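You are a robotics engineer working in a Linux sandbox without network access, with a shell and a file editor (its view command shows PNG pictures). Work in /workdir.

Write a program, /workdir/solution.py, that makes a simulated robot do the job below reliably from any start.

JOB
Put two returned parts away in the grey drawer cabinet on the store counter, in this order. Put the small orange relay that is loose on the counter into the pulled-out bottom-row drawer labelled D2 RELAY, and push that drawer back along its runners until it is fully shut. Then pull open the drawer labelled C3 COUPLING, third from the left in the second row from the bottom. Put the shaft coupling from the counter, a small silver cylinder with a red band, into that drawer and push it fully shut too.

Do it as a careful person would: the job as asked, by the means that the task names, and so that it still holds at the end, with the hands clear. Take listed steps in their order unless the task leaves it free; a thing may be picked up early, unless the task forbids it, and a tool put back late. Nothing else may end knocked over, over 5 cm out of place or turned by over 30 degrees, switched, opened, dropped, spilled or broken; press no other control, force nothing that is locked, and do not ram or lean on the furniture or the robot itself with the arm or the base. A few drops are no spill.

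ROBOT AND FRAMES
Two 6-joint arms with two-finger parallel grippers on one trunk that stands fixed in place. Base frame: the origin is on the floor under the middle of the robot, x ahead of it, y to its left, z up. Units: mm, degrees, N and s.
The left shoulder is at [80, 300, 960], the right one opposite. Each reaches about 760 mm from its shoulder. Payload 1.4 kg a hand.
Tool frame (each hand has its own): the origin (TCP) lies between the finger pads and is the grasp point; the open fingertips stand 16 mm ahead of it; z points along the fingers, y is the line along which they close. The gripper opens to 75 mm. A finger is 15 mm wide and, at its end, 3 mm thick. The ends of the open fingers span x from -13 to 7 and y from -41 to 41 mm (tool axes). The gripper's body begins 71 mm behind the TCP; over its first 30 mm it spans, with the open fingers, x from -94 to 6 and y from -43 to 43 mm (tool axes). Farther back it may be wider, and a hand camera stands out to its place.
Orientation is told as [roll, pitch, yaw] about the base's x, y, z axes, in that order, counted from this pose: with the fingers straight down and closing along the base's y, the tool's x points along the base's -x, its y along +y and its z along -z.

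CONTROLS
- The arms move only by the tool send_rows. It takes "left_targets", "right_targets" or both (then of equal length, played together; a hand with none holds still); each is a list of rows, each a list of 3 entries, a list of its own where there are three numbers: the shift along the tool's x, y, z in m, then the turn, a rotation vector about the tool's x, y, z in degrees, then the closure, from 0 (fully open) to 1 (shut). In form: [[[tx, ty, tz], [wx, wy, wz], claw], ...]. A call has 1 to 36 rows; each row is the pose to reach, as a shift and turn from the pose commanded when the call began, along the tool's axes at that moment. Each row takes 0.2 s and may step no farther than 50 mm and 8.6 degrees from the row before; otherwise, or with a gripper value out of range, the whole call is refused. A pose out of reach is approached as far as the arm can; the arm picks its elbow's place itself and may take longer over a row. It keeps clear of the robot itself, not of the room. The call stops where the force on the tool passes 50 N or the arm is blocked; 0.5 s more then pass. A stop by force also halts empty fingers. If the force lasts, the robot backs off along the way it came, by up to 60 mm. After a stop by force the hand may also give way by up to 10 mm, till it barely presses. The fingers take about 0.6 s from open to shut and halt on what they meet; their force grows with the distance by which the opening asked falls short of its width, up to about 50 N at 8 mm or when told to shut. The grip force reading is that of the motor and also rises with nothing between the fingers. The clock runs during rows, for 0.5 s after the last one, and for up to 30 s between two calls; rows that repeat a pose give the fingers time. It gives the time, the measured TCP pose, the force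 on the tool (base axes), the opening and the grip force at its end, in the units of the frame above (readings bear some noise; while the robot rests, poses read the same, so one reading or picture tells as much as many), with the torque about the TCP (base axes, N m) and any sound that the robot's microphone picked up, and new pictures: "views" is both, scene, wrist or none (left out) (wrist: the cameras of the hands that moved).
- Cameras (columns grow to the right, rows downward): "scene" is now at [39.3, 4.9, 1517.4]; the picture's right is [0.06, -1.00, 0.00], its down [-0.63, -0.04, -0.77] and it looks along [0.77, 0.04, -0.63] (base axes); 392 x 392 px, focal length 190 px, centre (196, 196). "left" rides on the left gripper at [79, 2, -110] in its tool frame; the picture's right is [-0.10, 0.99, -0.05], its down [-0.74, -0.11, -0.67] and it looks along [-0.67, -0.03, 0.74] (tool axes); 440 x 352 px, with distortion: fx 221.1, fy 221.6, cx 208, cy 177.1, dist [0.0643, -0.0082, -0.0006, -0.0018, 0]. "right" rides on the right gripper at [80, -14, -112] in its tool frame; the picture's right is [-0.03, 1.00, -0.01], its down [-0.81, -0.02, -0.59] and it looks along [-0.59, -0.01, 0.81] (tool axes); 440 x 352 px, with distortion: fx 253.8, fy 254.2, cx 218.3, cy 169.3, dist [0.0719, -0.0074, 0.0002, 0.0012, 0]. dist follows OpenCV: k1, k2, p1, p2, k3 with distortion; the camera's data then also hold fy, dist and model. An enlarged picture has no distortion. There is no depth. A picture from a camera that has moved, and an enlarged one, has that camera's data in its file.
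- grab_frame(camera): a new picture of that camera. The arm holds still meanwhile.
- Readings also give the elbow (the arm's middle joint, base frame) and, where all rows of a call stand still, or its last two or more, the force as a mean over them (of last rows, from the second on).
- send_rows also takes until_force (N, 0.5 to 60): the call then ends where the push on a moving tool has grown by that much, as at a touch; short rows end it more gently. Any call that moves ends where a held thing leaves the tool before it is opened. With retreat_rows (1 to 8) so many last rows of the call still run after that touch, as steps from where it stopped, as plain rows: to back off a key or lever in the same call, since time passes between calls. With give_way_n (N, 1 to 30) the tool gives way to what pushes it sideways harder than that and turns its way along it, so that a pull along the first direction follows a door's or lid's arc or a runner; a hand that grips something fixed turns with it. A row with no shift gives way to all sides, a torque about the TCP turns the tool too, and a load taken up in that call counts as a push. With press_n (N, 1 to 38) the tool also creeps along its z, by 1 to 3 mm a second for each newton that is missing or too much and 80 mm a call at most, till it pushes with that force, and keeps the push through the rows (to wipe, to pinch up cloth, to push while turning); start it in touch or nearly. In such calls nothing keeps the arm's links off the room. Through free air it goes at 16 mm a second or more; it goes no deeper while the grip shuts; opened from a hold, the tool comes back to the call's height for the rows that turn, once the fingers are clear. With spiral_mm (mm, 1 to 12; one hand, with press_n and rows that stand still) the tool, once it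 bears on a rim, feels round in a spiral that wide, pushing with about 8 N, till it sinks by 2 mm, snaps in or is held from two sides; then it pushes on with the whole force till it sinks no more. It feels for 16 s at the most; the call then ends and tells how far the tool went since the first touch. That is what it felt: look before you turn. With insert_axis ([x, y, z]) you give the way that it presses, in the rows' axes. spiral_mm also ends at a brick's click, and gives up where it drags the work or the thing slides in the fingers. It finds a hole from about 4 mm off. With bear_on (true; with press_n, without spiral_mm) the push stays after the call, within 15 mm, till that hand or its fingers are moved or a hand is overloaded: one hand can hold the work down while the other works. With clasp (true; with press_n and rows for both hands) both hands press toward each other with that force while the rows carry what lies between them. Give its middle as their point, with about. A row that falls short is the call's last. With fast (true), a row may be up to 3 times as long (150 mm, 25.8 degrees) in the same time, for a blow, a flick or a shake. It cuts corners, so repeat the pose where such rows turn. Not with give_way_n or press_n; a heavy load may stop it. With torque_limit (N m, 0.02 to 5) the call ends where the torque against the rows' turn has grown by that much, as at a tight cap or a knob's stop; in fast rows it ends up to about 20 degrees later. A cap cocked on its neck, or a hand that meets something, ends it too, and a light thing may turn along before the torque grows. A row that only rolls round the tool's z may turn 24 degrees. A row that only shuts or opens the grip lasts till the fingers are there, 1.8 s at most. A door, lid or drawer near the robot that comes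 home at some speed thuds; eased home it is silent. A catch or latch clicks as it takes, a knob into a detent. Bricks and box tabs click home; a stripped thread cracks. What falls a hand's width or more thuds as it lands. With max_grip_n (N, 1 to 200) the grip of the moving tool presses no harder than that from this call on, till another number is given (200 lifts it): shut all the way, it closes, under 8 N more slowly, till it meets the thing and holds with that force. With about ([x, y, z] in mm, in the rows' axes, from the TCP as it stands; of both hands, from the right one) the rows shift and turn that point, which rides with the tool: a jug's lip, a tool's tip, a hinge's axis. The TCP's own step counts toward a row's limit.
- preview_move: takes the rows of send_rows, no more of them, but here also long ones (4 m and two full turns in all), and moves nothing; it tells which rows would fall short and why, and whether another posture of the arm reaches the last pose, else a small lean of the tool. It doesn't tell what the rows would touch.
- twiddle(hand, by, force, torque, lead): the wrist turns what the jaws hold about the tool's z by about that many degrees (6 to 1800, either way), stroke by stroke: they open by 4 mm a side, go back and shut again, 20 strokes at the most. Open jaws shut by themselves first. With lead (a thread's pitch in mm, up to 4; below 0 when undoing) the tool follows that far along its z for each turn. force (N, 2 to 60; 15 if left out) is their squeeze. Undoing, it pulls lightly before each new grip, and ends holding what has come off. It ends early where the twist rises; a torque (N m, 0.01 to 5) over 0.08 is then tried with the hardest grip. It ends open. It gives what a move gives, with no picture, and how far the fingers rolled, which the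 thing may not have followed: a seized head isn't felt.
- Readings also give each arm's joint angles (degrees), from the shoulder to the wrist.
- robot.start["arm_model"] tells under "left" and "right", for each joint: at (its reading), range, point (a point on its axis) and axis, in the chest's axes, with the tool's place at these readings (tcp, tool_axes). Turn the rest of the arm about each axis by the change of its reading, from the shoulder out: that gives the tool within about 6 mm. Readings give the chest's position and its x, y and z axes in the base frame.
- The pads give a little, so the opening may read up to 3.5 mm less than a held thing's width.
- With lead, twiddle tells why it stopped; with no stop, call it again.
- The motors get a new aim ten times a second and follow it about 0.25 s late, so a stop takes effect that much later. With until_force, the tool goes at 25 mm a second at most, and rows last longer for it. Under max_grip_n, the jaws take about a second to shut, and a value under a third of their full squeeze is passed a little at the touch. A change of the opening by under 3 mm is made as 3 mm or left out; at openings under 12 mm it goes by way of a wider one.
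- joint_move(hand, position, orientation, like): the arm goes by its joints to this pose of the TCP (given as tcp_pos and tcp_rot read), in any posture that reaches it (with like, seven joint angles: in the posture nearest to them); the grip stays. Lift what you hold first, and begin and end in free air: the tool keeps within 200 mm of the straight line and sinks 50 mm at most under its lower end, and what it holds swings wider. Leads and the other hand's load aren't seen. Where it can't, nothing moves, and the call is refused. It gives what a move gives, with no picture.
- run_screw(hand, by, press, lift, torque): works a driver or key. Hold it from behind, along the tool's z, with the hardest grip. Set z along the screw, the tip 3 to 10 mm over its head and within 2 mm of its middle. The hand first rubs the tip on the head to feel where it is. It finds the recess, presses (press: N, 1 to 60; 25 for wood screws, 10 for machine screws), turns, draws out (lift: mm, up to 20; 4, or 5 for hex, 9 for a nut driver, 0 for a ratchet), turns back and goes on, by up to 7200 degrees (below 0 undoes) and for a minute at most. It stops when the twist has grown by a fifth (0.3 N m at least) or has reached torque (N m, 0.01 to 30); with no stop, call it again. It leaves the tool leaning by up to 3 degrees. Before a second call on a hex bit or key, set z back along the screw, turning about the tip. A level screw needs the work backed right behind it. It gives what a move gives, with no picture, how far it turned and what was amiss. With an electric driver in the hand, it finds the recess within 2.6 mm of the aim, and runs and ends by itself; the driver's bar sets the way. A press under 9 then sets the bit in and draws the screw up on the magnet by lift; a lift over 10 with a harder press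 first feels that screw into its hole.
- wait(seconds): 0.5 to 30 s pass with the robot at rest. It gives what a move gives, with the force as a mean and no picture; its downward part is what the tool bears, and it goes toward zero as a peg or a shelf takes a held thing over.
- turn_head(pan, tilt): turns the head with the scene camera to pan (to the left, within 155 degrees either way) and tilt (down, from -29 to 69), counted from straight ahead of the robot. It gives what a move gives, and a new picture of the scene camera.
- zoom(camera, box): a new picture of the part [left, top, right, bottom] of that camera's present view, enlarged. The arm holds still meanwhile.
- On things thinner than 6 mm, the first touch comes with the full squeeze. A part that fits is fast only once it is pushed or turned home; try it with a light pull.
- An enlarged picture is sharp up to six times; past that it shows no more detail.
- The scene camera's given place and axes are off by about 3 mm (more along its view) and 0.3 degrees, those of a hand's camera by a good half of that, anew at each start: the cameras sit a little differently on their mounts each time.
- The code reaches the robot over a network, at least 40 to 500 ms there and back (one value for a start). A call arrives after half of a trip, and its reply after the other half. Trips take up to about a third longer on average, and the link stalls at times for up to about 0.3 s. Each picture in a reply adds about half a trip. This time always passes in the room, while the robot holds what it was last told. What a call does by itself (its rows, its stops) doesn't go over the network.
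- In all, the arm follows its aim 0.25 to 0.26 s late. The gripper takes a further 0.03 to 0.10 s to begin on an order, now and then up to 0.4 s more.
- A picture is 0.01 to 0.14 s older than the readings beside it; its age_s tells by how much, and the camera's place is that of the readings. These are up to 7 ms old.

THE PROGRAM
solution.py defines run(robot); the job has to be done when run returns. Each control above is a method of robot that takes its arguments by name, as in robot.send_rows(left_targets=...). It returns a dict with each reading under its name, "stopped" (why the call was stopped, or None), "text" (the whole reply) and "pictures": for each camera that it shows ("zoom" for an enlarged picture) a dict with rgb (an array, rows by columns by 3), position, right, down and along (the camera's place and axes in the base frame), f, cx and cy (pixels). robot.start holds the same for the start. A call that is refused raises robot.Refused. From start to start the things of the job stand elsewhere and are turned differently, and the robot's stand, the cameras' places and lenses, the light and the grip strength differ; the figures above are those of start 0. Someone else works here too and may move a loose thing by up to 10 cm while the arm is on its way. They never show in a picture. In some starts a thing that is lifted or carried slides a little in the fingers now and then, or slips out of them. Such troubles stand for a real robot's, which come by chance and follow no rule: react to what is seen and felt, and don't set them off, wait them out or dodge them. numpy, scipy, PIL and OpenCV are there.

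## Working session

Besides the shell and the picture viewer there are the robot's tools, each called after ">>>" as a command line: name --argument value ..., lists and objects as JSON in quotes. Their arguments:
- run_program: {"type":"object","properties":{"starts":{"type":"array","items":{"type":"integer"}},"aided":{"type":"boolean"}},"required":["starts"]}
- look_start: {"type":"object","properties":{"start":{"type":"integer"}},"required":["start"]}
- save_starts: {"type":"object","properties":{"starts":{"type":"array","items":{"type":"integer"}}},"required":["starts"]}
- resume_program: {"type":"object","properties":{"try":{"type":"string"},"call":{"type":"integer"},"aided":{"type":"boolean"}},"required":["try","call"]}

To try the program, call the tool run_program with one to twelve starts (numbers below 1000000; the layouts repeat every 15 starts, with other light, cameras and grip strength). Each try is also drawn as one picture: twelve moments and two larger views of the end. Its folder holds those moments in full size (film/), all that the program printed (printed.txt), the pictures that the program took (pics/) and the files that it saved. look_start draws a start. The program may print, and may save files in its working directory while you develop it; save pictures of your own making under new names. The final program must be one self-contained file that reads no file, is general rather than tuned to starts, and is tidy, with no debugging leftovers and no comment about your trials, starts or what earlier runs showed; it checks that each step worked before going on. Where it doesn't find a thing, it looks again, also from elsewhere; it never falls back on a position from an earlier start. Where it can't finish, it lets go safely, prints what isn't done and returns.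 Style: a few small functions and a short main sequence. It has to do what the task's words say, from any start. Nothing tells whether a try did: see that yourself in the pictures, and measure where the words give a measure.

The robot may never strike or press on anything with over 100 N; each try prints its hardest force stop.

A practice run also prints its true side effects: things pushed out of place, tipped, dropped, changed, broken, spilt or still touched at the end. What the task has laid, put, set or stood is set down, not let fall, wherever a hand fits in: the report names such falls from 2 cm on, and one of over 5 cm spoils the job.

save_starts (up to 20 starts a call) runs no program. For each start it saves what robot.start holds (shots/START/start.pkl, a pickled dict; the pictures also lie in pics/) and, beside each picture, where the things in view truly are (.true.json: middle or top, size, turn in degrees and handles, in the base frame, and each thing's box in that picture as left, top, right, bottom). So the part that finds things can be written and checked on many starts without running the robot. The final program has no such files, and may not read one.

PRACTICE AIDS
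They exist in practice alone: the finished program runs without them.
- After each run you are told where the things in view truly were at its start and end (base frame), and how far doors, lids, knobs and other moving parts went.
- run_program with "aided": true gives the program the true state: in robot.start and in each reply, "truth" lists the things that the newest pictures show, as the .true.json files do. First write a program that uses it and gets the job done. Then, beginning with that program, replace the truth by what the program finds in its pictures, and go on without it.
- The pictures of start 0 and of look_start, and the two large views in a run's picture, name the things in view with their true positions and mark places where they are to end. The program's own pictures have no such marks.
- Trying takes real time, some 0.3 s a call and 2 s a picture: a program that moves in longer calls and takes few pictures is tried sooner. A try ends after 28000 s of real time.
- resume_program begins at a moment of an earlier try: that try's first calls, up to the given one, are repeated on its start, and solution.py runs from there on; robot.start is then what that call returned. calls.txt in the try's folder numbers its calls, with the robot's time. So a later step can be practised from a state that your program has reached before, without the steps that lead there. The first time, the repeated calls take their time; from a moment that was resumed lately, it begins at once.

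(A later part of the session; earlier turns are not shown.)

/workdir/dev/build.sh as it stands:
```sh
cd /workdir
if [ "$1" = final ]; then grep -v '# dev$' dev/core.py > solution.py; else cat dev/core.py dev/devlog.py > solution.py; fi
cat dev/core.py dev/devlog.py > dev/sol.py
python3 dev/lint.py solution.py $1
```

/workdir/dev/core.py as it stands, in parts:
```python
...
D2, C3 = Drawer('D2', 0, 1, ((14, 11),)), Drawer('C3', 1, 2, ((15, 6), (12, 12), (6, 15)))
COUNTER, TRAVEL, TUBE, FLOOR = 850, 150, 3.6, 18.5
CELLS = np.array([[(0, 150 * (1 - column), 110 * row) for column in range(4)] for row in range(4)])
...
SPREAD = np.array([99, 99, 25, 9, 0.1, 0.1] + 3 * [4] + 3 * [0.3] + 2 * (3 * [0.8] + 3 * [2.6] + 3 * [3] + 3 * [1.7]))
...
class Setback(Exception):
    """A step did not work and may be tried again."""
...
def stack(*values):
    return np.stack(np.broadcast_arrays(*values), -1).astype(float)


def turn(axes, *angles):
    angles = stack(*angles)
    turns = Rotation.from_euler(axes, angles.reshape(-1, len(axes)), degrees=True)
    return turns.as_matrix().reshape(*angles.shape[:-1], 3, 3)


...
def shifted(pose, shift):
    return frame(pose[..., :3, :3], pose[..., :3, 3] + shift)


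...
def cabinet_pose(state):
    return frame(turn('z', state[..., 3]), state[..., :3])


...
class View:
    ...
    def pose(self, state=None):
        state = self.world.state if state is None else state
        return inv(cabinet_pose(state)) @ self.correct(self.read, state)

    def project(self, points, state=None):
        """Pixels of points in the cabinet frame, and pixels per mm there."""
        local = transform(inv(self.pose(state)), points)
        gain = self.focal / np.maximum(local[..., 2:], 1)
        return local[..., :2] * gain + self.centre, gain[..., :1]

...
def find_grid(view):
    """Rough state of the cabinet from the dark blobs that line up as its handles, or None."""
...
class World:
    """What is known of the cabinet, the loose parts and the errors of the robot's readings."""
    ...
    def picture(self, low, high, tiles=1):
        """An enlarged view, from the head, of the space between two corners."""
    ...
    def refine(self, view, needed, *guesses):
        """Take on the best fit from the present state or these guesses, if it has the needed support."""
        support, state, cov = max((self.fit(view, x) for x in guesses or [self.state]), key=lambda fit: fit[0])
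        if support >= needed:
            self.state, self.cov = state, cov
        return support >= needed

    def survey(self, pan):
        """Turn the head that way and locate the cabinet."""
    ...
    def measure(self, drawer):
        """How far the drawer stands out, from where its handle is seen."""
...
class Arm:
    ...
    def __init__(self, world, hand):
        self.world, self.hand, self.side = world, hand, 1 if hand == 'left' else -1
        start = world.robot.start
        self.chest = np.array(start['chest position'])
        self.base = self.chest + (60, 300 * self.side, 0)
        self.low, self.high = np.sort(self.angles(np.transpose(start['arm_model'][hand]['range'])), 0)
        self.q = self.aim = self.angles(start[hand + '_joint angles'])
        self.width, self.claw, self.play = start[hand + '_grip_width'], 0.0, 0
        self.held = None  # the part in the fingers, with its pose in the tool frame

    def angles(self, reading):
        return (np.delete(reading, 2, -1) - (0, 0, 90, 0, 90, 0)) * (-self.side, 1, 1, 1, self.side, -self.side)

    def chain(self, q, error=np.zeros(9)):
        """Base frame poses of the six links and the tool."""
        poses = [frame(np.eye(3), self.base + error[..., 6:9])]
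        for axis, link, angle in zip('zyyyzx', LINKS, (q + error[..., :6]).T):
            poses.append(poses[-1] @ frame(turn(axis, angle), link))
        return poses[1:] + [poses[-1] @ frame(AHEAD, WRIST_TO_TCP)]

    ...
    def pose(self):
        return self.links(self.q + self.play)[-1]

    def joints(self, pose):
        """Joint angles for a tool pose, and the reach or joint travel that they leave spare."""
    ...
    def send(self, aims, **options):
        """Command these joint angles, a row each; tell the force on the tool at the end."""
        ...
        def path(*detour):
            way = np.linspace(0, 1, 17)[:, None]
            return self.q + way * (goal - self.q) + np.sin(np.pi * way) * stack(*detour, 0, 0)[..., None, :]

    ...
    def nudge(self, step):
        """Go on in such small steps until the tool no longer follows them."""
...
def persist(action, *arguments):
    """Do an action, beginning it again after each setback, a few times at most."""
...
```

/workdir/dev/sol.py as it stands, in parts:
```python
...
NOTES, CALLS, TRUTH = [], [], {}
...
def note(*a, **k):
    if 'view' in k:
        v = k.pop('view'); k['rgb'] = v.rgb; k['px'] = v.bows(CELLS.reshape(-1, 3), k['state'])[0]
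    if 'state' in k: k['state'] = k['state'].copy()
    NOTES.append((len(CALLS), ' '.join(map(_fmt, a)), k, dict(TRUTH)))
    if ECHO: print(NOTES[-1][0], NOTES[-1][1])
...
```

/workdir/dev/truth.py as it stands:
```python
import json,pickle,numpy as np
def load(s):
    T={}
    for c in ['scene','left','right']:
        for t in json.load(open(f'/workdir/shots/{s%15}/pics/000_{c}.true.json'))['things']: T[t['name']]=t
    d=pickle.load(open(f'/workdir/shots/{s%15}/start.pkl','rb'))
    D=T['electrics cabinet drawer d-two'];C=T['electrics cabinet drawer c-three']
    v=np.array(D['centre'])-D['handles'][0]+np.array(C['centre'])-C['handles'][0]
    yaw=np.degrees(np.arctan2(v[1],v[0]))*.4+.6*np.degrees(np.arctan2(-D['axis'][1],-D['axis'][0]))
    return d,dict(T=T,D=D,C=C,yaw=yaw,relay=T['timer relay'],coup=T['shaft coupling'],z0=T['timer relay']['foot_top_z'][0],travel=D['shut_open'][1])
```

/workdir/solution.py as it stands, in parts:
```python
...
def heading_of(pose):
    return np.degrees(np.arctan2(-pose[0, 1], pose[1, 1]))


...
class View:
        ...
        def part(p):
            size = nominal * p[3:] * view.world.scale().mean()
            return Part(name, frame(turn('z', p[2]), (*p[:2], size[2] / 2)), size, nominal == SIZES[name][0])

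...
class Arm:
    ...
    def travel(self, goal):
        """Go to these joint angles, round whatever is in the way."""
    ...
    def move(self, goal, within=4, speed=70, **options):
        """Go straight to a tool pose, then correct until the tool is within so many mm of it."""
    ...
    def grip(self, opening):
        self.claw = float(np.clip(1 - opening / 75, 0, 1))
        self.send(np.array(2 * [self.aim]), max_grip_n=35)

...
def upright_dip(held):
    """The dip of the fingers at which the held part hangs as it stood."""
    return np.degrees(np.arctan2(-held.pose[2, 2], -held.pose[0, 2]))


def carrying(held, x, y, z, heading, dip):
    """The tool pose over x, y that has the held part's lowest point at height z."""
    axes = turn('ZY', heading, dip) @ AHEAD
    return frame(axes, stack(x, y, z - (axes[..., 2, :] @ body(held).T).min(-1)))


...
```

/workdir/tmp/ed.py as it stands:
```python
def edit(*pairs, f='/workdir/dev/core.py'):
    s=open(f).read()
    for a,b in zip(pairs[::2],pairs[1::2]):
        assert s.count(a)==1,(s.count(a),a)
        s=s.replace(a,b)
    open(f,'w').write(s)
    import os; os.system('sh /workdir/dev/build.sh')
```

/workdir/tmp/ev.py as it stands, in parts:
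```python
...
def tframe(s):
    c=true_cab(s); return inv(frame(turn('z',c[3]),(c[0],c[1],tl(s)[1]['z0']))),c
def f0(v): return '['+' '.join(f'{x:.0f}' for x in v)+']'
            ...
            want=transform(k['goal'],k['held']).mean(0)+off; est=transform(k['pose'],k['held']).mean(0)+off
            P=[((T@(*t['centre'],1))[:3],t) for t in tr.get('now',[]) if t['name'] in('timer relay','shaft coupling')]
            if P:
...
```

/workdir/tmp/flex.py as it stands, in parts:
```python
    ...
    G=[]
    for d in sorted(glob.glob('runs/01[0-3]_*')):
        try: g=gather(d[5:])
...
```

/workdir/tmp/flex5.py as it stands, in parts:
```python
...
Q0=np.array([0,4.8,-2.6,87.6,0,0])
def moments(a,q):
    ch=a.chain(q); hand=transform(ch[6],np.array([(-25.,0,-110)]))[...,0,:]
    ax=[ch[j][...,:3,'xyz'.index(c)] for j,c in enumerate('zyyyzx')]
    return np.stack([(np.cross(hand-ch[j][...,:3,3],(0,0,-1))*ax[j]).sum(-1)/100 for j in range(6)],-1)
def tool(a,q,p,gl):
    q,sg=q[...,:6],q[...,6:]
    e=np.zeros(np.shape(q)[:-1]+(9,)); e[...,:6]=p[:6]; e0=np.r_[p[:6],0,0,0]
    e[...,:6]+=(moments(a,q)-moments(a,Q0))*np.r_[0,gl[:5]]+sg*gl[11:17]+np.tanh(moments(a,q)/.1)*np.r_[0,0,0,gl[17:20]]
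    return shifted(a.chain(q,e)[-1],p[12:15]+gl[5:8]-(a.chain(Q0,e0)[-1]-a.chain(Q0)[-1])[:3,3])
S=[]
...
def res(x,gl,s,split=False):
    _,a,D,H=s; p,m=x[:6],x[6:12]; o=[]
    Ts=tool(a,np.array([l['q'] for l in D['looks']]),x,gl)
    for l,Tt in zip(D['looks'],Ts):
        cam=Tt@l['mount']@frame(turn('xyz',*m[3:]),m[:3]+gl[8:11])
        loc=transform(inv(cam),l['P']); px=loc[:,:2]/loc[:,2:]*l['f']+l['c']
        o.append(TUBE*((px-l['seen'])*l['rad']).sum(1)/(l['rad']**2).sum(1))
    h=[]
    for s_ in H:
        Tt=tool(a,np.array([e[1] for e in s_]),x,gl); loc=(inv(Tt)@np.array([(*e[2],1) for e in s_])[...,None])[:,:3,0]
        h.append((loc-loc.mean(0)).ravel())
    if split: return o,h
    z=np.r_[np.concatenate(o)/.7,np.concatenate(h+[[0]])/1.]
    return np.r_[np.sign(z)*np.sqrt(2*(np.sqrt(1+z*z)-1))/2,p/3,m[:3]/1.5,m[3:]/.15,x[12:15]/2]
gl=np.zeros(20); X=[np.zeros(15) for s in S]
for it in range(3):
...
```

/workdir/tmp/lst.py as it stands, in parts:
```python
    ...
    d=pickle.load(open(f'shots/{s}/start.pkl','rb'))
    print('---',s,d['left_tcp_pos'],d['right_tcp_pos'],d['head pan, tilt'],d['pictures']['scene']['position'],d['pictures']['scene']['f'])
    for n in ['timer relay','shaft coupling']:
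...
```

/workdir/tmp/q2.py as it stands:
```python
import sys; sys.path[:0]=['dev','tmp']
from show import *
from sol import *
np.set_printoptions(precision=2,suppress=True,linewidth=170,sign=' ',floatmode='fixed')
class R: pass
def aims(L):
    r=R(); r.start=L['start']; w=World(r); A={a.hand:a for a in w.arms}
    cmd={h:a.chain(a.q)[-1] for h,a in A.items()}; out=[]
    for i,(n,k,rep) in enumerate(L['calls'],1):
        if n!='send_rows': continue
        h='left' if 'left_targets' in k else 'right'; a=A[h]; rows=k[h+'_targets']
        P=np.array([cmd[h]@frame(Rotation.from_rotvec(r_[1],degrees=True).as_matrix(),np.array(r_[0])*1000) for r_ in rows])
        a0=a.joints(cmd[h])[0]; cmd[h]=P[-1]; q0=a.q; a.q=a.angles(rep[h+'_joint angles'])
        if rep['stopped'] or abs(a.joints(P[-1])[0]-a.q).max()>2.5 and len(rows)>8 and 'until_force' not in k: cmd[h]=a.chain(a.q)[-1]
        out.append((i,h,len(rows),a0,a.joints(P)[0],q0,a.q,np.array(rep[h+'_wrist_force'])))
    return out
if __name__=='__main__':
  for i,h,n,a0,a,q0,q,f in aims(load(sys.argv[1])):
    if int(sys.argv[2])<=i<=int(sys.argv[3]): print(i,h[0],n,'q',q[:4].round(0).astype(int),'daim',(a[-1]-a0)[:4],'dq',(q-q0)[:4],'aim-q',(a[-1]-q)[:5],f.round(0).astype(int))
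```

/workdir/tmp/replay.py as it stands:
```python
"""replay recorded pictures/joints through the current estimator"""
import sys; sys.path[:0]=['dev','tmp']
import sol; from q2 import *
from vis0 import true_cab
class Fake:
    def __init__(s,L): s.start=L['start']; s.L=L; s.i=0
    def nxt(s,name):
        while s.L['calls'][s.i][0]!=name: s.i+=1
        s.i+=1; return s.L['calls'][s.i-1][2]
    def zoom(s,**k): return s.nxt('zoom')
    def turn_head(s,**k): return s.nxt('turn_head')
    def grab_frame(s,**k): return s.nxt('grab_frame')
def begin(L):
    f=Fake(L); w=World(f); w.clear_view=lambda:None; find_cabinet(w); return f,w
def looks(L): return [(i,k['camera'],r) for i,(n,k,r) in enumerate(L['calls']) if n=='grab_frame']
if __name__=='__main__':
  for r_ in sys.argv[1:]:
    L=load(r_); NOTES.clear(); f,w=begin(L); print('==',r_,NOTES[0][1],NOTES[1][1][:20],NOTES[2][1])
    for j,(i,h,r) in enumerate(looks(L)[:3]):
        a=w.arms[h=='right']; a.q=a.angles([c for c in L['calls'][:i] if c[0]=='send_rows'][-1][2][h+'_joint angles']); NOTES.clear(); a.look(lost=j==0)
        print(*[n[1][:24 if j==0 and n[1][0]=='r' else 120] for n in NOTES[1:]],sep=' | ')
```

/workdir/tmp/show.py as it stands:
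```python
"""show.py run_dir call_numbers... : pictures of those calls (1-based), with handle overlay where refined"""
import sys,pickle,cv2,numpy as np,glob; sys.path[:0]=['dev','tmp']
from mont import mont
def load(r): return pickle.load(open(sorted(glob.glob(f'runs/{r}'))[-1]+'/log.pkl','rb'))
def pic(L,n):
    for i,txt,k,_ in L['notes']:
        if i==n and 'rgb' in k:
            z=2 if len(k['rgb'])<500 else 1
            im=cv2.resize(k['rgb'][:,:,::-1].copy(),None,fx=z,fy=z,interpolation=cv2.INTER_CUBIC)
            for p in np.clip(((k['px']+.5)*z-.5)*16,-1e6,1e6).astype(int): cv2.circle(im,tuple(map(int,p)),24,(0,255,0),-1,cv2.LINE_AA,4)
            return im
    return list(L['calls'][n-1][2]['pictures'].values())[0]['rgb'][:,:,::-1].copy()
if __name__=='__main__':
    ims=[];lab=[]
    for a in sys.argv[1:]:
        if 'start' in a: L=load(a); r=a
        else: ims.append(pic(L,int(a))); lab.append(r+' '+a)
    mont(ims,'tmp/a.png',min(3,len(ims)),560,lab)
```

View /workdir/tmp/a.png

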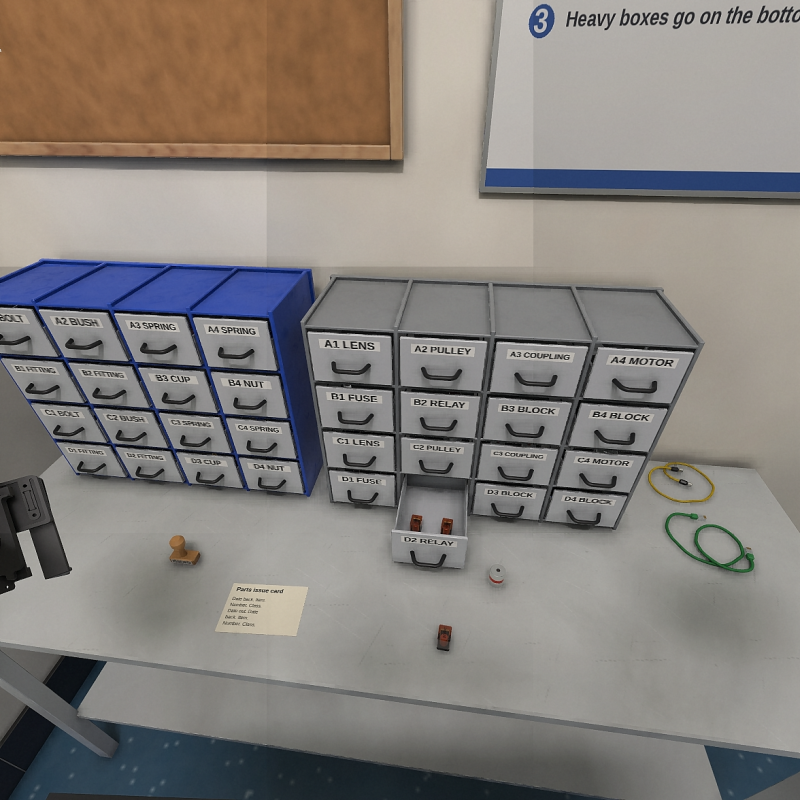

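```bash
cd /workdir && export OMP_NUM_THREADS=1 && PYTHONPATH=tmp python3 - <<'E'
from ed import edit
edit("""                rails = view.project((CELLS.reshape(-1, 3) + (29, 0, 116)) * stack(1, wide, high)[:, None], states)[0]
                score -= 30 * map_coordinates(blue, rails.T[::-1], order=0).mean(0)
""","""                roof = view.project(ROOF * stack(wide, wide, high)[:, None], states)[0]
                score -= 30 * map_coordinates(blue, roof.T[::-1], order=0).mean(0)
""",
'''"""Rough state of the cabinet from the dark blobs that line up as its handles, or None."""''','''"""Rough state of the cabinet that is not blue, from the dark blobs that line up as its handles, or None."""''',
"HANDLE = np.array([0, 0, 56])\n","ROOF = np.vstack([CELLS[3] + (x, 0, 120) for x in (70, 110, 150)])\nHANDLE = np.array([0, 0, 56])\n",
'''"""Turn the head that way and locate the cabinet."""''','''"""Turn the head that way and locate the cabinet whose drawer D2 is pulled out."""''',
"""        if state is None:
            return False
""","""        if state is None:
            raise Setback('the grey cabinet is not in sight')
""",
"""        return self.refine(self.picture((0, -350, 40), (0, 200, 400), 2), 90)
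""","""        if not self.refine(self.picture((0, -350, 40), (0, 200, 400), 2), 90) or self.measure(D2) < 40:
            raise Setback('no cabinet with D2 pulled out is in sight')
        self.depth = np.clip(self.out[D2] / (0.98 * TRAVEL), 0.88, 1.14)
""",
"""        self.state[:6] = *turn('z', pan) @ (680, 0, COUNTER), pan, 1, 1
""","""        self.state = np.r_[turn('z', pan) @ (680, 0, COUNTER), pan, 1, 1, 0 * SPREAD[6:]]
        self.out[D2] = TRAVEL
""",
"""def find_cabinet(world):
    pan = world.robot.start['head pan, tilt'][0]
    if not any(world.survey(float(np.clip(pan + aside, -150, 150))) for aside in (0, -30, 30, -70, 70)):
        raise Setback('the grey cabinet is not in sight')
    world.depth = np.clip(world.measure(D2) / (0.98 * TRAVEL), 0.88, 1.14)
""","""def find_cabinet(world):
    pans = iter(np.add(world.robot.start['head pan, tilt'][0], (0, -20, 20, -50, 50, -5)).clip(-150, 150).tolist())
    persist(lambda: world.survey(next(pans)))
""",
"        persist(find_cabinet, world)\n","        find_cabinet(world)\n",
'''    def nudge(self, step):
        """Go on in such small steps until the tool no longer follows them."""
        for _ in range(14):
            before = self.pose
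            force = self.send(np.array([self.aim + self.joints(shifted(before, step))[0] - self.q]), until_force=25)
            note('nudge', (self.pose - before)[:3, 3], force)  # dev
            if (self.pose - before)[:3, 3] @ step < 0.4 * step @ step or force > 32:
                break
''','''    def nudge(self, step, effort):
        """Go on in such small steps until the tool is held up, with at least that force."""
        least = np.inf
        for _ in range(25):
            before = self.pose
            force = self.send(np.array([self.aim + self.joints(shifted(before, step))[0] - self.joints(before)[0]]),
                              until_force=25)
            least, gain = min(least, force), (self.pose - before)[:3, 3] @ step / (step @ step)
            note('nudge', (self.pose - before)[:3, 3], force)  # dev
            if force > 32 or force > effort and (gain < 0.3 or force > least + 9):
                break
''',
"def slide(arm, drawer, target):","def slide(arm, drawer, target, effort=0):",
"stroke - 5 * np.sign(stroke))","stroke - stroke.clip(-5, 5))",
"arm.nudge(3 * np.sign(stroke))","arm.nudge(2.5 * np.sign(stroke), effort)",
"""    full = TRAVEL * arm.world.depth
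    if arm.world.measure(drawer) < 0.88 * full:
        slide(arm, drawer, 0.97 * full)
        if arm.world.measure(drawer) < 0.88 * full:
            raise Setback(f'{drawer.name} did not come out far enough')
        arm.world.depth = max(full, arm.world.out[drawer]) / TRAVEL
""","""    world = arm.world
    for effort in EFFORTS:
        if world.measure(drawer) > 0.9 * TRAVEL * world.depth:
            world.depth = max(world.depth, world.out[drawer] / TRAVEL)
            return
        slide(arm, drawer, TRAVEL * world.depth, effort)
    raise Setback(f'{drawer.name} does not come out far enough')
""",
"""    arm.world.measure(drawer)
    for beyond in (0, 4, 8):
        slide(arm, drawer, -beyond)
        if arm.world.measure(drawer) < 1:
            arm.world.out[drawer] = 0
            return
""","""    for effort in EFFORTS:
        if arm.world.measure(drawer) < 1:
            arm.world.out[drawer] = 0
            return
        slide(arm, drawer, 0, effort)
""",
"COUNTER, TRAVEL, TUBE, FLOOR = 850, 150, 3.6, 18.5\n","COUNTER, TRAVEL, TUBE, FLOOR = 850, 150, 3.6, 18.5\nEFFORTS = 0, 20, 30, 30  # N, for each try at a drawer's stop\n",
)
E
cat > tmp/sv.py <<'E'
import sys,glob; sys.path[:0]=['dev','tmp']
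from replay import *
from ev import tframe,f0
from multiprocessing import Pool
def one(d):
    L=load(d); T,c=tframe(int(d.split('start')[1])); NOTES.clear()
    f=Fake(L); w=World(f); w.clear_view=lambda:None; pan=L['start']['head pan, tilt'][0]
    w.state[:6]=*turn('z',pan)@(680,0,850),pan,1,1; w.scene=f.turn_head()['pictures']['scene']; v=w.picture((0,-600,0),(0,600,400),3); st=find_grid(v)
    if st is None: return d+' NONE'
    o=[]
    for dy in (0,630):
        px=v.project((ROOF+(0,dy,0))*(st[4],st[4],st[5]),st)[0]; rgb=np.array([map_coordinates(v.rgb[...,k],px.T[::-1],order=0) for k in range(3)],float); ok=rgb.sum(0)>0
        o.append(f'{np.median((rgb[2,ok]-15)/rgb[0,ok].clip(1)):.1f}' if ok.any() else '-')
    e=np.array(w.scene['position']); u,t=st[:3]-e,inv(T)[:3,3]-e
    return f"{d[9:]}:{NOTES[0][1][5:-1]} e{norm(u/norm(u)*norm(t)-t):.0f} "+'/'.join(o)
if __name__=='__main__':
    D={d.split('start')[1]:d[5:] for a in sys.argv[1:] for d in sorted(glob.glob(f'runs/{a}_*'))}
    print(*Pool(2).map(one,D.values()),sep=' | ')
E
python3 tmp/sv.py 012 013 015 017
python3 - <<'E'
import sys; sys.path[:0]=['dev','tmp']
from ev import *
L=load('017_start116'); T,c=tframe(116); r=R(); r.start=L['start']; w=World(r); a=w.arms[0]; on=0
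for i,(n,k,rep) in enumerate(L['calls'],1):
    for ii,t,kk,_ in L['notes']:
        if ii==i:
            if t.startswith(('move','gripped')): w.state=kk['state']
            if t.startswith('gripped'): on=1
    if on and n=='send_rows':
        a.q=a.angles(rep['left_joint angles']); P=[(T@(*t['centre'],1),t['tilt']) for t in rep['truth'] if t['name'] in('timer relay','shaft coupling') and norm(np.subtract(t['centre'],rep['left_tcp_pos']))<60]
        if P: print(i,f0(a.pose[:3,3]),f0((inv(a.pose)@P[0][0])[:3]),'dip%.0f'%np.degrees(np.arcsin(-a.pose[2,2])),'t',P[0][1],end=' | ')
    if any(ii==i and t.startswith('letgo') for ii,t,_,_ in L['notes']): on=0; print()
E
```

```text
1:53 14.9 e2 0.9/2.5 | 10:44 14.9 e4 0.9/2.6 | 12:58 12.9 e5 0.9/2.2 | 3:46 14.9 e2 0.8/2.0 | 7:43 14.8 e2 0.8/2.0 | 11:54 14.8 e9 0.9/2.3 | 4:56 14.8 e6 0.9/1.8 | 5:62 14.7 e3 0.9/1.0 | 13:59 14.9 e5 0.8/2.5 | 14:41 14.8 e6 0.8/2.3 | 2:58 14.9 e5 0.8/2.3 | 8:51 14.9 e4 0.9/2.3 | 9:47 12.7 e2 0.8/2.4 | 100:50 14.8 e10 0.7/2.1 | 102:60 12.9 e7 0.9/2.3 | 104:57 14.9 e6 0.9/2.4 | 105:55 14.7 e4 0.8/2.0 | 106:43 14.9 e2 0.9/2.4 | 108:51 14.9 e1 0.9/2.1 | 109:52 14.9 e3 0.9/1.8 | 110:56 14.5 e3 0.9/2.2 | 111:76 14.8 e9 0.9/2.9 | 112:47 14.7 e2 0.9/2.2 | 116:60 14.8 e2 0.8/1.9
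47 [-248 13 35] [14 1 6] dip38 t 0 | 48 [-263 10 64] [14 3 7] dip38 t 0 | 49 [-299 6 96] [14 2 8] dip39 t 1 | 50 [-63 9 172] [14 -2 7] dip9 t 28 | 52 [-63 5 176] [14 1 6] dip9 t 29 | 53 [-12 4 103] [15 3 12] dip19 t 18 | 54 [-12 4 104] [16 3 13] dip20 t 18 | 55 [-12 5 73] [17 7 14] dip24 t 13 | 
127 [-181 -161 35] [17 -1 6] dip36 t 0 | 128 [-193 -150 61] [18 -2 7] dip37 t 1 | 129 [-220 -127 95] [17 -2 6] dip37 t 1 | 130 [-66 -103 299] [20 -3 5] dip-11 t 44 | 132 [-66 -103 298] [18 -3 5] dip-11 t 44 | 133 [-12 -103 227] [25 1 13] dip-0 t 28 | 134 [-12 -105 212] [24 2 14] dip3 t 26 | 135 [-10 -105 212] [25 2 14] dip2 t 27 | 136 [-11 -105 212] [25 2 13] dip2 t 27 | 137 [-13 -107 212] [25 5 14] dip2 t 26 | 138 [-13 -103 212] [24 1 14] dip3 t 25 | 139 [-13 -104 212] [24 2 15] dip3 t 25 | 140 [-12 -105 212] [24 2 14] dip3 t 26 | 
```

```bash
cd /workdir && cat > tmp/hold.py <<'E'
import sys,glob; sys.path[:0]=['dev','tmp']
from ev import *
for d in sorted([d for a in sys.argv[1:] for d in glob.glob(f'runs/{a}'+('' if 'start' in a else '_*'))]):
  L=load(d[5:]); T,c=tframe(int(d.split('start')[1])); r=R(); r.start=L['start']; w=World(r); on=0; o=[]
  for i,(n,k,rep) in enumerate(L['calls'],1):
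    for ii,t,kk,_ in L['notes']:
        if ii==i and t.startswith('gripped'): w.state=kk['state']; on=1; S=[]
    if on and n=='send_rows':
        h='left' if 'left_targets' in k else 'right'; a=w.arms[h=='right']
        a.q=a.angles(rep[h+'_joint angles']); P=[(np.r_[t['centre'],1],t['tilt']) for t in rep['truth'] if t['name'] in('timer relay','shaft coupling') and norm(np.subtract(t['centre'],rep[h+'_tcp_pos']))<60]
        if P: S.append(np.r_[i,(inv(cabinet_pose(w.state)@a.pose)@P[0][0])[:3],np.degrees(np.arcsin(-a.pose[2,2]))+P[0][1],rep[h+'_grip_width']])
    if on and any(ii==i and t.startswith('letgo') for ii,t,_,_ in L['notes']):
        on=0
        if len(S)>1:
            S=np.array(S); D=np.diff(S,axis=0); j=norm(D[:,[1,3]],axis=1).argmax(); o.append(f'{f0(S[0,[1,3]])}>{f0((S[-1]-S[0])[[1,3,4]])}'+(f'!{S[j+1,0]:.0f}{f0(D[j,[1,3,4]])}' if norm(D[j,[1,3]])>3.5 else ''))
  print(d[5:].replace('_start','/'),*o,end=' | ')
E
python3 tmp/hold.py 015 017; echo; python3 tmp/q2.py 017_start116 52 55 | cut -c1-170;  python3 tmp/q2.py 017_start116 132 134 | cut -c1-170
```

```text
015/11 [12 4]>[4 8 2]!43[3 2 -0] [9 3]>[6 12 -1]!127[7 9 -1] | 015/13 [7 9]>[-0 1 -0] [12 5]>[3 1 -0] | 015/14 [11 6]>[-1 -4 0] | 015/2 [12 2]>[4 3 4] [12 1]>[2 1 0] | 015/8 [12 2]>[4 -1 2]!40[3 -4 2] [15 4]>[4 1 2] | 015/9 [11 8]>[-1 1 -0] [13 9]>[2 -0 -0] | 017/100 [10 5]>[1 1 -0] [10 8]>[2 -1 0] | 017/102 | 017/104 [17 3]>[-2 7 -1]!40[-1 4 -1] [12 6]>[1 0 -0] | 017/105 [15 7]>[1 0 -0] [13 3]>[1 2 -1] | 017/106 [15 4]>[1 4 -0] [13 6]>[2 -0 -0] | 017/108 [9 7]>[5 0 -1]!40[5 -2 -2] [11 11]>[6 -5 -1]!136[4 -3 -2] | 017/109 [9 11]>[1 3 -1] [12 5]>[5 1 -0] | 017/110 [11 8]>[1 -1 6] [12 4]>[-1 -2 -1] | 017/111 [16 8]>[1 -0 5] [14 6]>[1 -1 0]!129[-0 -7 -1] | 017/112 [14 8]>[0 4 -0] [10 10]>[2 3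 -0] | 017/116 [14 5]>[4 8 -1]!53[2 6 -1] [16 4]>[7 8 -8]!133[7 7 -6] | 017/14 [11 4]>[-1 2 -0] [9 9]>[-1 -2 0] | 
52 l 2 q [ -4  35 -16  -6] daim [-0.48 -0.55 -0.25 -0.36] dq [-0.30  0.00 -0.50 -0.30] aim-q [-0.21 -0.09 -0.55 -0.99  0.03] [-4  0 -2]
53 l 16 q [ -4  56 -45  15] daim [  0.35  21.81 -30.49  22.22] dq [  0.10  20.90 -29.50  20.40] aim-q [ 0.04  0.82 -1.54  0.83  0.11] [-9  1 -1]
54 l 1 q [ -4  57 -47  16] daim [ 0.06  0.13 -0.50  0.50] dq [ 0.00  0.70 -1.90  1.60] aim-q [ 0.10  0.25 -0.14 -0.27 -0.03] [-8  1 -1]
55 l 6 q [ -4  60 -51  21] daim [-0.72  4.18 -4.34  5.19] dq [-0.40  3.80 -3.90  4.80] aim-q [-0.22  0.63 -0.59  0.12 -0.03] [-9  1 -1]
132 l 1 q [-19  38 -29 -16] daim [-0.21 -0.93  0.84 -0.25] dq [ 0.00 -0.10  0.20 -0.10] aim-q [-0.14 -0.27  0.34 -0.84  0.17] [ 7 -3  2]
133 l 15 q [-17  58 -59   4] daim [  2.78  21.14 -31.52  21.88] dq [  2.40  19.90 -29.60  20.20] aim-q [ 0.24  0.97 -1.58  0.84 -0.45] [-8  2 -3]
134 l 4 q [-17  59 -60   7] daim [-0.36  0.61  0.66  1.98] dq [-0.10  1.20 -1.30  2.70] aim-q [-0.02  0.38  0.38  0.12 -0.08] [-11   4  -2]
```

```bash
cd /workdir && export OMP_NUM_THREADS=1 && python3 - <<'E'
import sys; sys.path[:0]=['dev','tmp']
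from ev import *
L=load('017_start116'); r=R(); r.start=L['start']; w=World(r); a=w.arms[0]
print(np.abs([a.chain(a.angles(rep['left_joint angles']))[-1][:3,3]-rep['left_tcp_pos'] for n,k,rep in L['calls'] if n=='send_rows']).max(0))
E
sed -i "s#for d in sorted(glob.glob('runs/01\[0-3\]_\*')):#for d in ['runs/'+x for x in sys.argv[1:]]:#" tmp/flex.py; python3 tmp/flex.py 015_start11 017_start116 017_start108 017_start109 017_start112 017_start100 >/dev/null
python3 - <<'E'
s=open('/workdir/tmp/flex5.py').read()
s=s[:s.index('gl=np.zeros(20)')]
s=s.replace("e[...,:6]=p[:6];","e[...,:6]=p[:6]+(q-Q0)*p[15:21]/100; e[...,1:4]+=(moments(a,q)-moments(a,Q0))[...,1:4]*p[21:24];")
s=s.replace("return shifted(a.chain(q,e)[-1],","ch=a.chain(q,e); c0=a.chain(Q0)\n    return shifted(ch[-1],sum((ch[j][...,:3,:3]-c0[j][:3,:3])@(p[24+2*n],0,p[25+2*n]) for n,j in enumerate((1,2,3)))+")
s=s.replace("x[12:15]/2]","x[12:15]/2,x[15:]/PR]")
s+='''
gl=np.array([0.09,0.05,0.24,0,0,0.10,0.45,3.47,0.50,-0.15,0.44,-0.16,0,-0.01,-0.01,-0.05,-0.04,0.36,0.11,0])
np.set_printoptions(precision=1)
for s in S:
  for PR in (np.full(15,1e-3),np.r_[[2]*6,[1e-3]*9],np.r_[[1e-3]*6,[.3]*3,[1e-3]*6],np.r_[[1e-3]*9,[9]*6]):
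    x=least_squares(res,np.zeros(30),args=(gl,s),max_nfev=10).x; o,h=res(x,gl,s,True)
    print(s[0][9:] if PR.max()<.1 else '|','%.2f/%.2f'%(np.concatenate(o).std(),np.concatenate(h+[[0]]).std()),f0(10*x[15:][PR>.1]),end=' ')
  print()
'''
open('/workdir/tmp/flex8.py','w').write(s)
E
python3 tmp/flex8.py
```

```text
[0.6 0.9 0.9]
11 0.66/3.41 [] | 0.64/3.34 [3 4 3 3 1 -1] | 0.65/3.33 [0 -1 -1] | 0.65/3.29 [17 15 13 -40 6 22] 
116 0.69/2.66 [] | 0.64/2.57 [7 2 1 0 0 -0] | 0.68/2.64 [-0 -1 1] | 0.65/2.53 [18 14 15 -34 4 17] 
108 0.61/1.27 [] | 0.59/1.04 [1 -2 -2 -1 4 1] | 0.60/1.13 [-0 1 1] | 0.61/1.22 [-17 -7 -6 4 2 -6] 
109 0.64/0.73 [] | 0.62/0.76 [5 3 2 2 2 -1] | 0.64/0.72 [-0 -0 0] | 0.60/0.78 [2 14 6 -13 -1 16] 
112 0.66/0.70 [] | 0.59/0.62 [2 3 7 4 2 -1] | 0.64/0.68 [0 2 -2] | 0.61/0.61 [-7 8 30 -23 1 6] 
112 0.50/0.76 [] | 0.48/0.81 [0 -1 2 2 -1 1] | 0.49/0.72 [-1 1 -1] | 0.49/0.74 [-8 -10 8 -11 5 -1] 
100 0.56/0.57 [] | 0.56/0.60 [3 2 1 1 1 1] | 0.56/0.56 [-0 -0 -0] | 0.56/0.54 [2 -2 9 -26 5 4] 
```

```bash
cd /workdir && PYTHONPATH=tmp python3 - <<'E'
from ed import edit
edit("max(part.size[2] - 3, 19)","max(part.size[2] - 7, 19)")
E
cat > dev/hook_topple.py <<'E'

_pick, _make_way, DONE = pick, make_way, set()
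def pick(arm, part, grasp, opening):
    _pick(arm, part, grasp, opening)
    if part.name not in DONE:
        DONE.add(part.name); x, y = min(part.pose[0, 3], -250), part.pose[1, 3]
        p = carrying(arm.held, x, y, 8, heading_of(grasp) + (50 if part.name == 'relay' else -60), upright_dip(arm.held) + 58)
        arm.travel(arm.joints(shifted(p, (0, 0, 40)))[0]); arm.move(p); arm.held = None; arm.grip(70); arm.move(shifted(p, (0, 0, 60)))
        raise Setback('TEST toppled')
def make_way(*a):
    if 'mw' in DONE: _make_way(*a)
    DONE.add('mw')
E
cat dev/hook_topple.py >> solution.py
```

```text
(no output)
```

>>> run_program --starts '[102,124,131]' --aided true

```text
start 102: the program ran to its end; ended at 468 s after 250 calls; force stops 0; side effects: none; picture: runs/018_start102/film.png
truly, at the start (base frame, mm): timer relay middle [391.0, -51.0, 810.0], turned -9.0 degrees; electrics cabinet drawer d-two middle [606.0, -34.0, 833.0], slid to 137.3 (shut 0.0, open 149.0); electrics cabinet drawer c-three middle [728.0, -196.0, 934.0], slid to 0.0 (shut 0.0, open 149.0); shaft coupling middle [511.0, -153.0, 810.0], turned -6.0 degrees; issue card middle [445.0, 264.0, 793.0], turned -92.0 degrees; pre-inked stamp middle [543.0, 443.0, 825.0], turned -96.0 degrees; plug-in relay middle [604.0, -64.0, 828.0], turned -11.0 degrees; electrics cabinet drawer c-four middle [713.0, -344.0, 934.0], slid to 0.0 (shut 0.0, open 149.0); electrics cabinet drawer d-four middle [713.0, -344.0, 833.0], slid to 0.0 (shut 0.0, open 149.0); electrics cabinet drawer d-three middle [728.0, -196.0, 833.0], slid to 0.0 (shut 0.0, open 149.0); electrics cabinet drawer b-four middle [713.0, -344.0, 1035.0], slid to 0.0 (shut 0.0, open 149.0); camera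 cable middle [603.0, -584.0, 797.0]; plug-in relay middle [611.0, -4.0, 828.0], turned -10.0 degrees; electrics cabinet drawer b-three middle [728.0, -196.0, 1035.0], slid to 0.0 (shut 0.0, open 149.0); fittings cabinet drawer c-four middle [786.0, 301.0, 937.0], slid to 0.0 (shut 0.0, open 141.0); fittings cabinet drawer d-four middle [786.0, 301.0, 834.0], slid to 0.0 (shut 0.0, open 141.0)
truly, at the end (base frame, mm): electrics cabinet drawer d-two middle [742.0, -47.0, 833.0], slid to -0.0 (shut 0.0, open 149.0); electrics cabinet drawer c-three middle [580.0, -181.0, 934.0], slid to 148.8 (shut 0.0, open 149.0); shaft coupling middle [385.0, -145.0, 807.0], turned -134.0 degrees; issue card middle [445.0, 264.0, 793.0], turned -92.0 degrees; pre-inked stamp middle [543.0, 443.0, 825.0], turned -96.0 degrees; shaft coupling middle [578.0, -212.0, 929.0], turned -1.0 degrees; electrics cabinet drawer a-four middle [713.0, -344.0, 1136.0], slid to 0.0 (shut 0.0, open 149.0)
truly, parts that move: electrics cabinet drawer d-two slides from 0 (shut) to 149 (open) mm: 137.3 at the start, -0 to 137.3 on the way, -0 at the end; electrics cabinet drawer c-three slides from 0 (shut) to 149 (open) mm: 0 at the start, 0 to 148.8 on the way, 148.8 at the end; electrics cabinet drawer c-four slides from 0 (shut) to 149 (open) mm: 0 at the start, 0 to 0 on the way, 0 at the end; electrics cabinet drawer d-four slides from 0 (shut) to 149 (open) mm: 0 at the start, 0 to 0 on the way, 0 at the end; electrics cabinet drawer d-three slides from 0 (shut) to 149 (open) mm: 0 at the start, 0 to 0 on the way, 0 at the end; electrics cabinet drawer b-four slides from 0 (shut) to 149 (open) mm: 0 at the start, 0 to 0 on the way, 0 at the end; electrics cabinet drawer b-three slides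 from 0 (shut) to 149 (open) mm: 0 at the start, 0 to 0 on the way, 0 at the end; fittings cabinet drawer c-four slides from 0 (shut) to 141 (open) mm: 0 at the start, 0 to 0 on the way, 0 at the end
Trying again: TEST toppled.
Trying again: TEST toppled.
Trying again: the coupling is no longer where it was seen.
Trying again: the coupling is no longer where it was seen.
Trying again: the coupling is no longer where it was seen.
Trying again: the coupling is no longer where it was seen.
Stopped, as the coupling is no longer where it was seen. Not done: put the coupling into C3, shut C3.

start 124: the program ran to its end; ended at 428 s after 199 calls; force stops 0; side effects: timer relay was let fall 4 cm into its place; picture: runs/018_start124/film.png
truly, at the start (base frame, mm): timer relay middle [419.0, -115.0, 895.0], turned 81.0 degrees; electrics cabinet drawer d-two middle [714.0, -30.0, 922.0], slid to 143.7 (shut 0.0, open 144.0); electrics cabinet drawer c-three middle [865.0, -189.0, 1038.0], slid to 0.0 (shut 0.0, open 144.0); shaft coupling middle [438.0, -174.0, 896.0], turned 12.0 degrees; issue card middle [461.0, 270.0, 876.0], turned -84.0 degrees; pre-inked stamp middle [402.0, 475.0, 912.0], turned -88.0 degrees
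truly, at the end (base frame, mm): electrics cabinet drawer d-two middle [858.0, -24.0, 922.0], slid to -0.0 (shut 0.0, open 144.0); electrics cabinet drawer c-three middle [721.0, -195.0, 1038.0], slid to 143.7 (shut 0.0, open 144.0); shaft coupling middle [460.0, -162.0, 892.0], turned -130.0 degrees; pre-inked stamp middle [402.0, 475.0, 912.0], turned -88.0 degrees; issue card middle [461.0, 270.0, 876.0], turned -84.0 degrees
truly, parts that move: electrics cabinet drawer d-two slides from 0 (shut) to 144 (open) mm: 143.7 at the start, -0 to 143.7 on the way, -0 at the end; electrics cabinet drawer c-three slides from 0 (shut) to 144 (open) mm: 0 at the start, 0 to 143.7 on the way, 143.7 at the end; electrics cabinet drawer b-three slides from 0 (shut) to 144 (open) mm: 0 at the start, 0 to 0 on the way, 0 at the end; electrics cabinet drawer b-two slides from 0 (shut) to 144 (open) mm: 0 at the start, 0 to 0 on the way, 0 at the end; electrics cabinet drawer c-two slides from 0 (shut) to 144 (open) mm: 0 at the start, 0 to 0 on the way, 0 at the end; electrics cabinet drawer a-three slides from 0 (shut) to 144 (open) mm: 0 at the start, 0 to 0 on the way, 0 at the end; electrics cabinet drawer a-two slides from 0 (shut) to 144 (open) mm: 0 at the start, 0 to 0 on the way, 0 at the end; electrics cabinet drawer d-three slides from 0 (shut) to 144 (open) mm: 0 at the start, 0 to 0 on the way, 0 at the end
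Trying again: TEST toppled.
Trying again: TEST toppled.
Trying again: the coupling is no longer where it was seen.
Trying again: the coupling is no longer where it was seen.
Trying again: the coupling is no longer where it was seen.
Trying again: the coupling is no longer where it was seen.
Stopped, as the coupling is no longer where it was seen. Not done: put the coupling into C3, shut C3.

start 131: the program ran to its end; ended at 394 s after 180 calls; force stops 0; side effects: coupling is still touched; timer relay was let fall 3 cm into its place; picture: runs/018_start131/film.png
truly, at the start (base frame, mm): timer relay middle [466.0, 99.0, 915.0], turned 14.0 degrees; electrics cabinet drawer d-two middle [684.0, 166.0, 942.0], slid to 144.6 (shut 0.0, open 148.0); electrics cabinet drawer c-three middle [845.0, 36.0, 1060.0], slid to 0.0 (shut 0.0, open 148.0); shaft coupling middle [565.0, -7.0, 913.0], turned -13.0 degrees; issue card middle [409.0, 420.0, 896.0], turned -79.0 degrees; pre-inked stamp middle [477.0, 641.0, 932.0], turned -83.0 degrees
truly, at the end (base frame, mm): electrics cabinet drawer d-two middle [828.0, 183.0, 942.0], slid to -0.0 (shut 0.0, open 148.0); electrics cabinet drawer c-three middle [703.0, 19.0, 1060.0], slid to 143.2 (shut 0.0, open 148.0); shaft coupling middle [635.0, -187.0, 1059.0], turned -30.0 degrees; electrics cabinet drawer c-four middle [862.0, -111.0, 1060.0], slid to 0.0 (shut 0.0, open 148.0); electrics cabinet drawer b-four middle [862.0, -111.0, 1178.0], slid to 0.0 (shut 0.0, open 148.0); electrics cabinet drawer d-four middle [862.0, -111.0, 942.0], slid to 0.0 (shut 0.0, open 148.0); issue card middle [409.0, 420.0, 896.0], turned -79.0 degrees; electrics cabinet drawer b-three middle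 [845.0, 36.0, 1178.0], slid to 0.0 (shut 0.0, open 148.0); electrics cabinet drawer d-three middle [845.0, 36.0, 942.0], slid to 0.0 (shut 0.0, open 148.0); electrics cabinet drawer a-four middle [862.0, -111.0, 1296.0], slid to 0.0 (shut 0.0, open 148.0); pre-inked stamp middle [477.0, 641.0, 932.0], turned -83.0 degrees; electrics cabinet drawer a-three middle [845.0, 36.0, 1296.0], slid to 0.0 (shut 0.0, open 148.0); electrics cabinet drawer c-two middle [828.0, 183.0, 1060.0], slid to 0.0 (shut 0.0, open 148.0); electrics cabinet drawer b-two middle [828.0, 183.0, 1178.0], slid to 0.0 (shut 0.0, open 148.0)
truly, parts that move: electrics cabinet drawer d-two slides from 0 (shut) to 148 (open) mm: 144.6 at the start, -0 to 144.6 on the way, -0 at the end; electrics cabinet drawer c-three slides from 0 (shut) to 148 (open) mm: 0 at the start, 0 to 147.9 on the way, 143.2 at the end; electrics cabinet drawer b-one slides from 0 (shut) to 148 (open) mm: 0 at the start, 0 to 0 on the way, 0 at the end; electrics cabinet drawer b-two slides from 0 (shut) to 148 (open) mm: 0 at the start, 0 to 0 on the way, 0 at the end; electrics cabinet drawer c-one slides from 0 (shut) to 148 (open) mm: 0 at the start, 0 to 0 on the way, 0 at the end; electrics cabinet drawer c-two slides from 0 (shut) to 148 (open) mm: 0 at the start, 0 to 0 on the way, 0 at the end; electrics cabinet drawer a-one slides from 0 (shut) to 148 (open) mm: -0 at the start, -0 to -0 on the way, -0 at the end; electrics cabinet drawer a-two slides from 0 (shut) to 148 (open) mm: 0 at the start, 0 to 0 on the way, 0 at the end
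Trying again: TEST toppled.
Trying again: right hand out of reach, approached as far as the arm can.
Trying again: right hand out of reach, approached as far as the arm can.
Trying again: stopped in row 22 (right hand): the arm was blocked; the commanded pose is now the measured one.
Trying again: right hand out of reach, approached as far as the arm can.
Trying again: right hand out of reach, approached as far as the arm can.
Stopped, as stopped in row 18 (right hand): the arm was blocked; the commanded pose is now the measured one. Not done: put the coupling into C3, shut C3.
```

```bash
cd /workdir && sh dev/build.sh; python3 tmp/ev.py 018 | sed 's/servo\[[^]]*\] //g'; grep -H -E '^[0-9]+ part [0-9]{1,2}\.' runs/018_*/notes.txt | grep False | awk '$3<60' | cut -c15-120; grep -h nudge runs/018_*/notes.txt | awk '{printf "%s:%s ",$1,$NF}'
```

```text
018_start102 250 off[-0 -0 -1] !43:TEST toppled off[0 -0 -2] inNONE 63:[125 5 0 33 18] err[-1 -5 -2] t87 off[-1 1 -0] !175:TEST toppled !209:the coupling is no longer where it was see !219:the coupling is no longer where it was see !229:the coupling is no longer where it was see !239:the coupling is no longer where it was see
018_start124 199 off[2 -0 -2] !43:TEST toppled off[-2 -2 -5] in[5 -0 -6] 65:[140 -22 12 14 36] err[-8 -0 6] t117 off[-1 2 2] !148:TEST toppled !158:the coupling is no longer where it was see !168:the coupling is no longer where it was see !178:the coupling is no longer where it was see !188:the coupling is no longer where it was see
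018_start131 180 off[-0 0 2] !57:TEST toppled off[0 0 0] in[0 0 0] 79:[127 4 -20 29 30] err[6 1 -2] t90 off[-1 1 -2] !157:resync !158:right hand out of reach, approached as far !159:right hand out of reach, approached as far !160:resync !176:stopped in row 22 (right hand): the arm wa !177:right hand out of reach, approached as far !178:right hand out of reach, approached as far
102/notes.txt:49 part 2.65 relay [-245.8 -35.9 13.0] 42.34 [35.1 20.0 26.1] False
102/notes.txt:205 part 2.77 coupling [-246.9 -131.7 14.9] 141.49 [34.7 29.0 29.9] False
102/notes.txt:215 part 2.62 coupling [-246.7 -131.7 14.9] 140.91 [34.7 28.8 29.9] False
102/notes.txt:225 part 2.67 coupling [-246.6 -131.7 14.9] 140.92 [34.7 28.8 29.9] False
102/notes.txt:235 part 2.67 coupling [-246.5 -131.7 14.9] 140.93 [34.7 28.9 29.9] False
102/notes.txt:245 part 2.82 coupling [-246.5 -131.7 14.9] 140.89 [34.7 28.9 29.9] False
124/notes.txt:50 part 4.04 relay [-337.7 -74.8 14.0] 128.06 [37.4 22.4 28.0] False
124/notes.txt:154 part 3.91 coupling [-306.1 -121.5 16.2] 137.37 [37.4 34.4 32.3] False
124/notes.txt:164 part 3.56 coupling [-305.8 -121.4 16.2] 137.21 [37.4 34.5 32.3] False
124/notes.txt:174 part 3.67 coupling [-305.7 -121.5 16.2] 137.28 [37.4 34.5 32.3] False
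124/notes.txt:184 part 4.16 coupling [-305.8 -121.4 16.2] 137.79 [37.4 34.6 32.3] False
124/notes.txt:194 part 4.21 coupling [-305.8 -121.4 16.2] 137.82 [37.4 34.5 32.3] False
131/notes.txt:63 part 3.52 relay [-252.3 -50.3 14.3] 57.12 [39.8 22.3 28.6] False
93:10.02 94:11.57 95:11.61 96:10.90 97:18.57 98:22.74 119:4.28 120:4.08 121:3.99 122:4.45 123:4.88 124:6.28 125:10.08 150:6.27 151:5.38 152:6.07 153:8.73 154:15.39 187:5.53 188:4.14 189:6.72 190:9.13 93:9.74 94:14.39 95:18.35 96:6.76 117:4.78 118:10.32 119:14.91 107:7.13 108:6.88 109:16.05 133:7.12 134:10.23 135:9.71 136:16.39 
```

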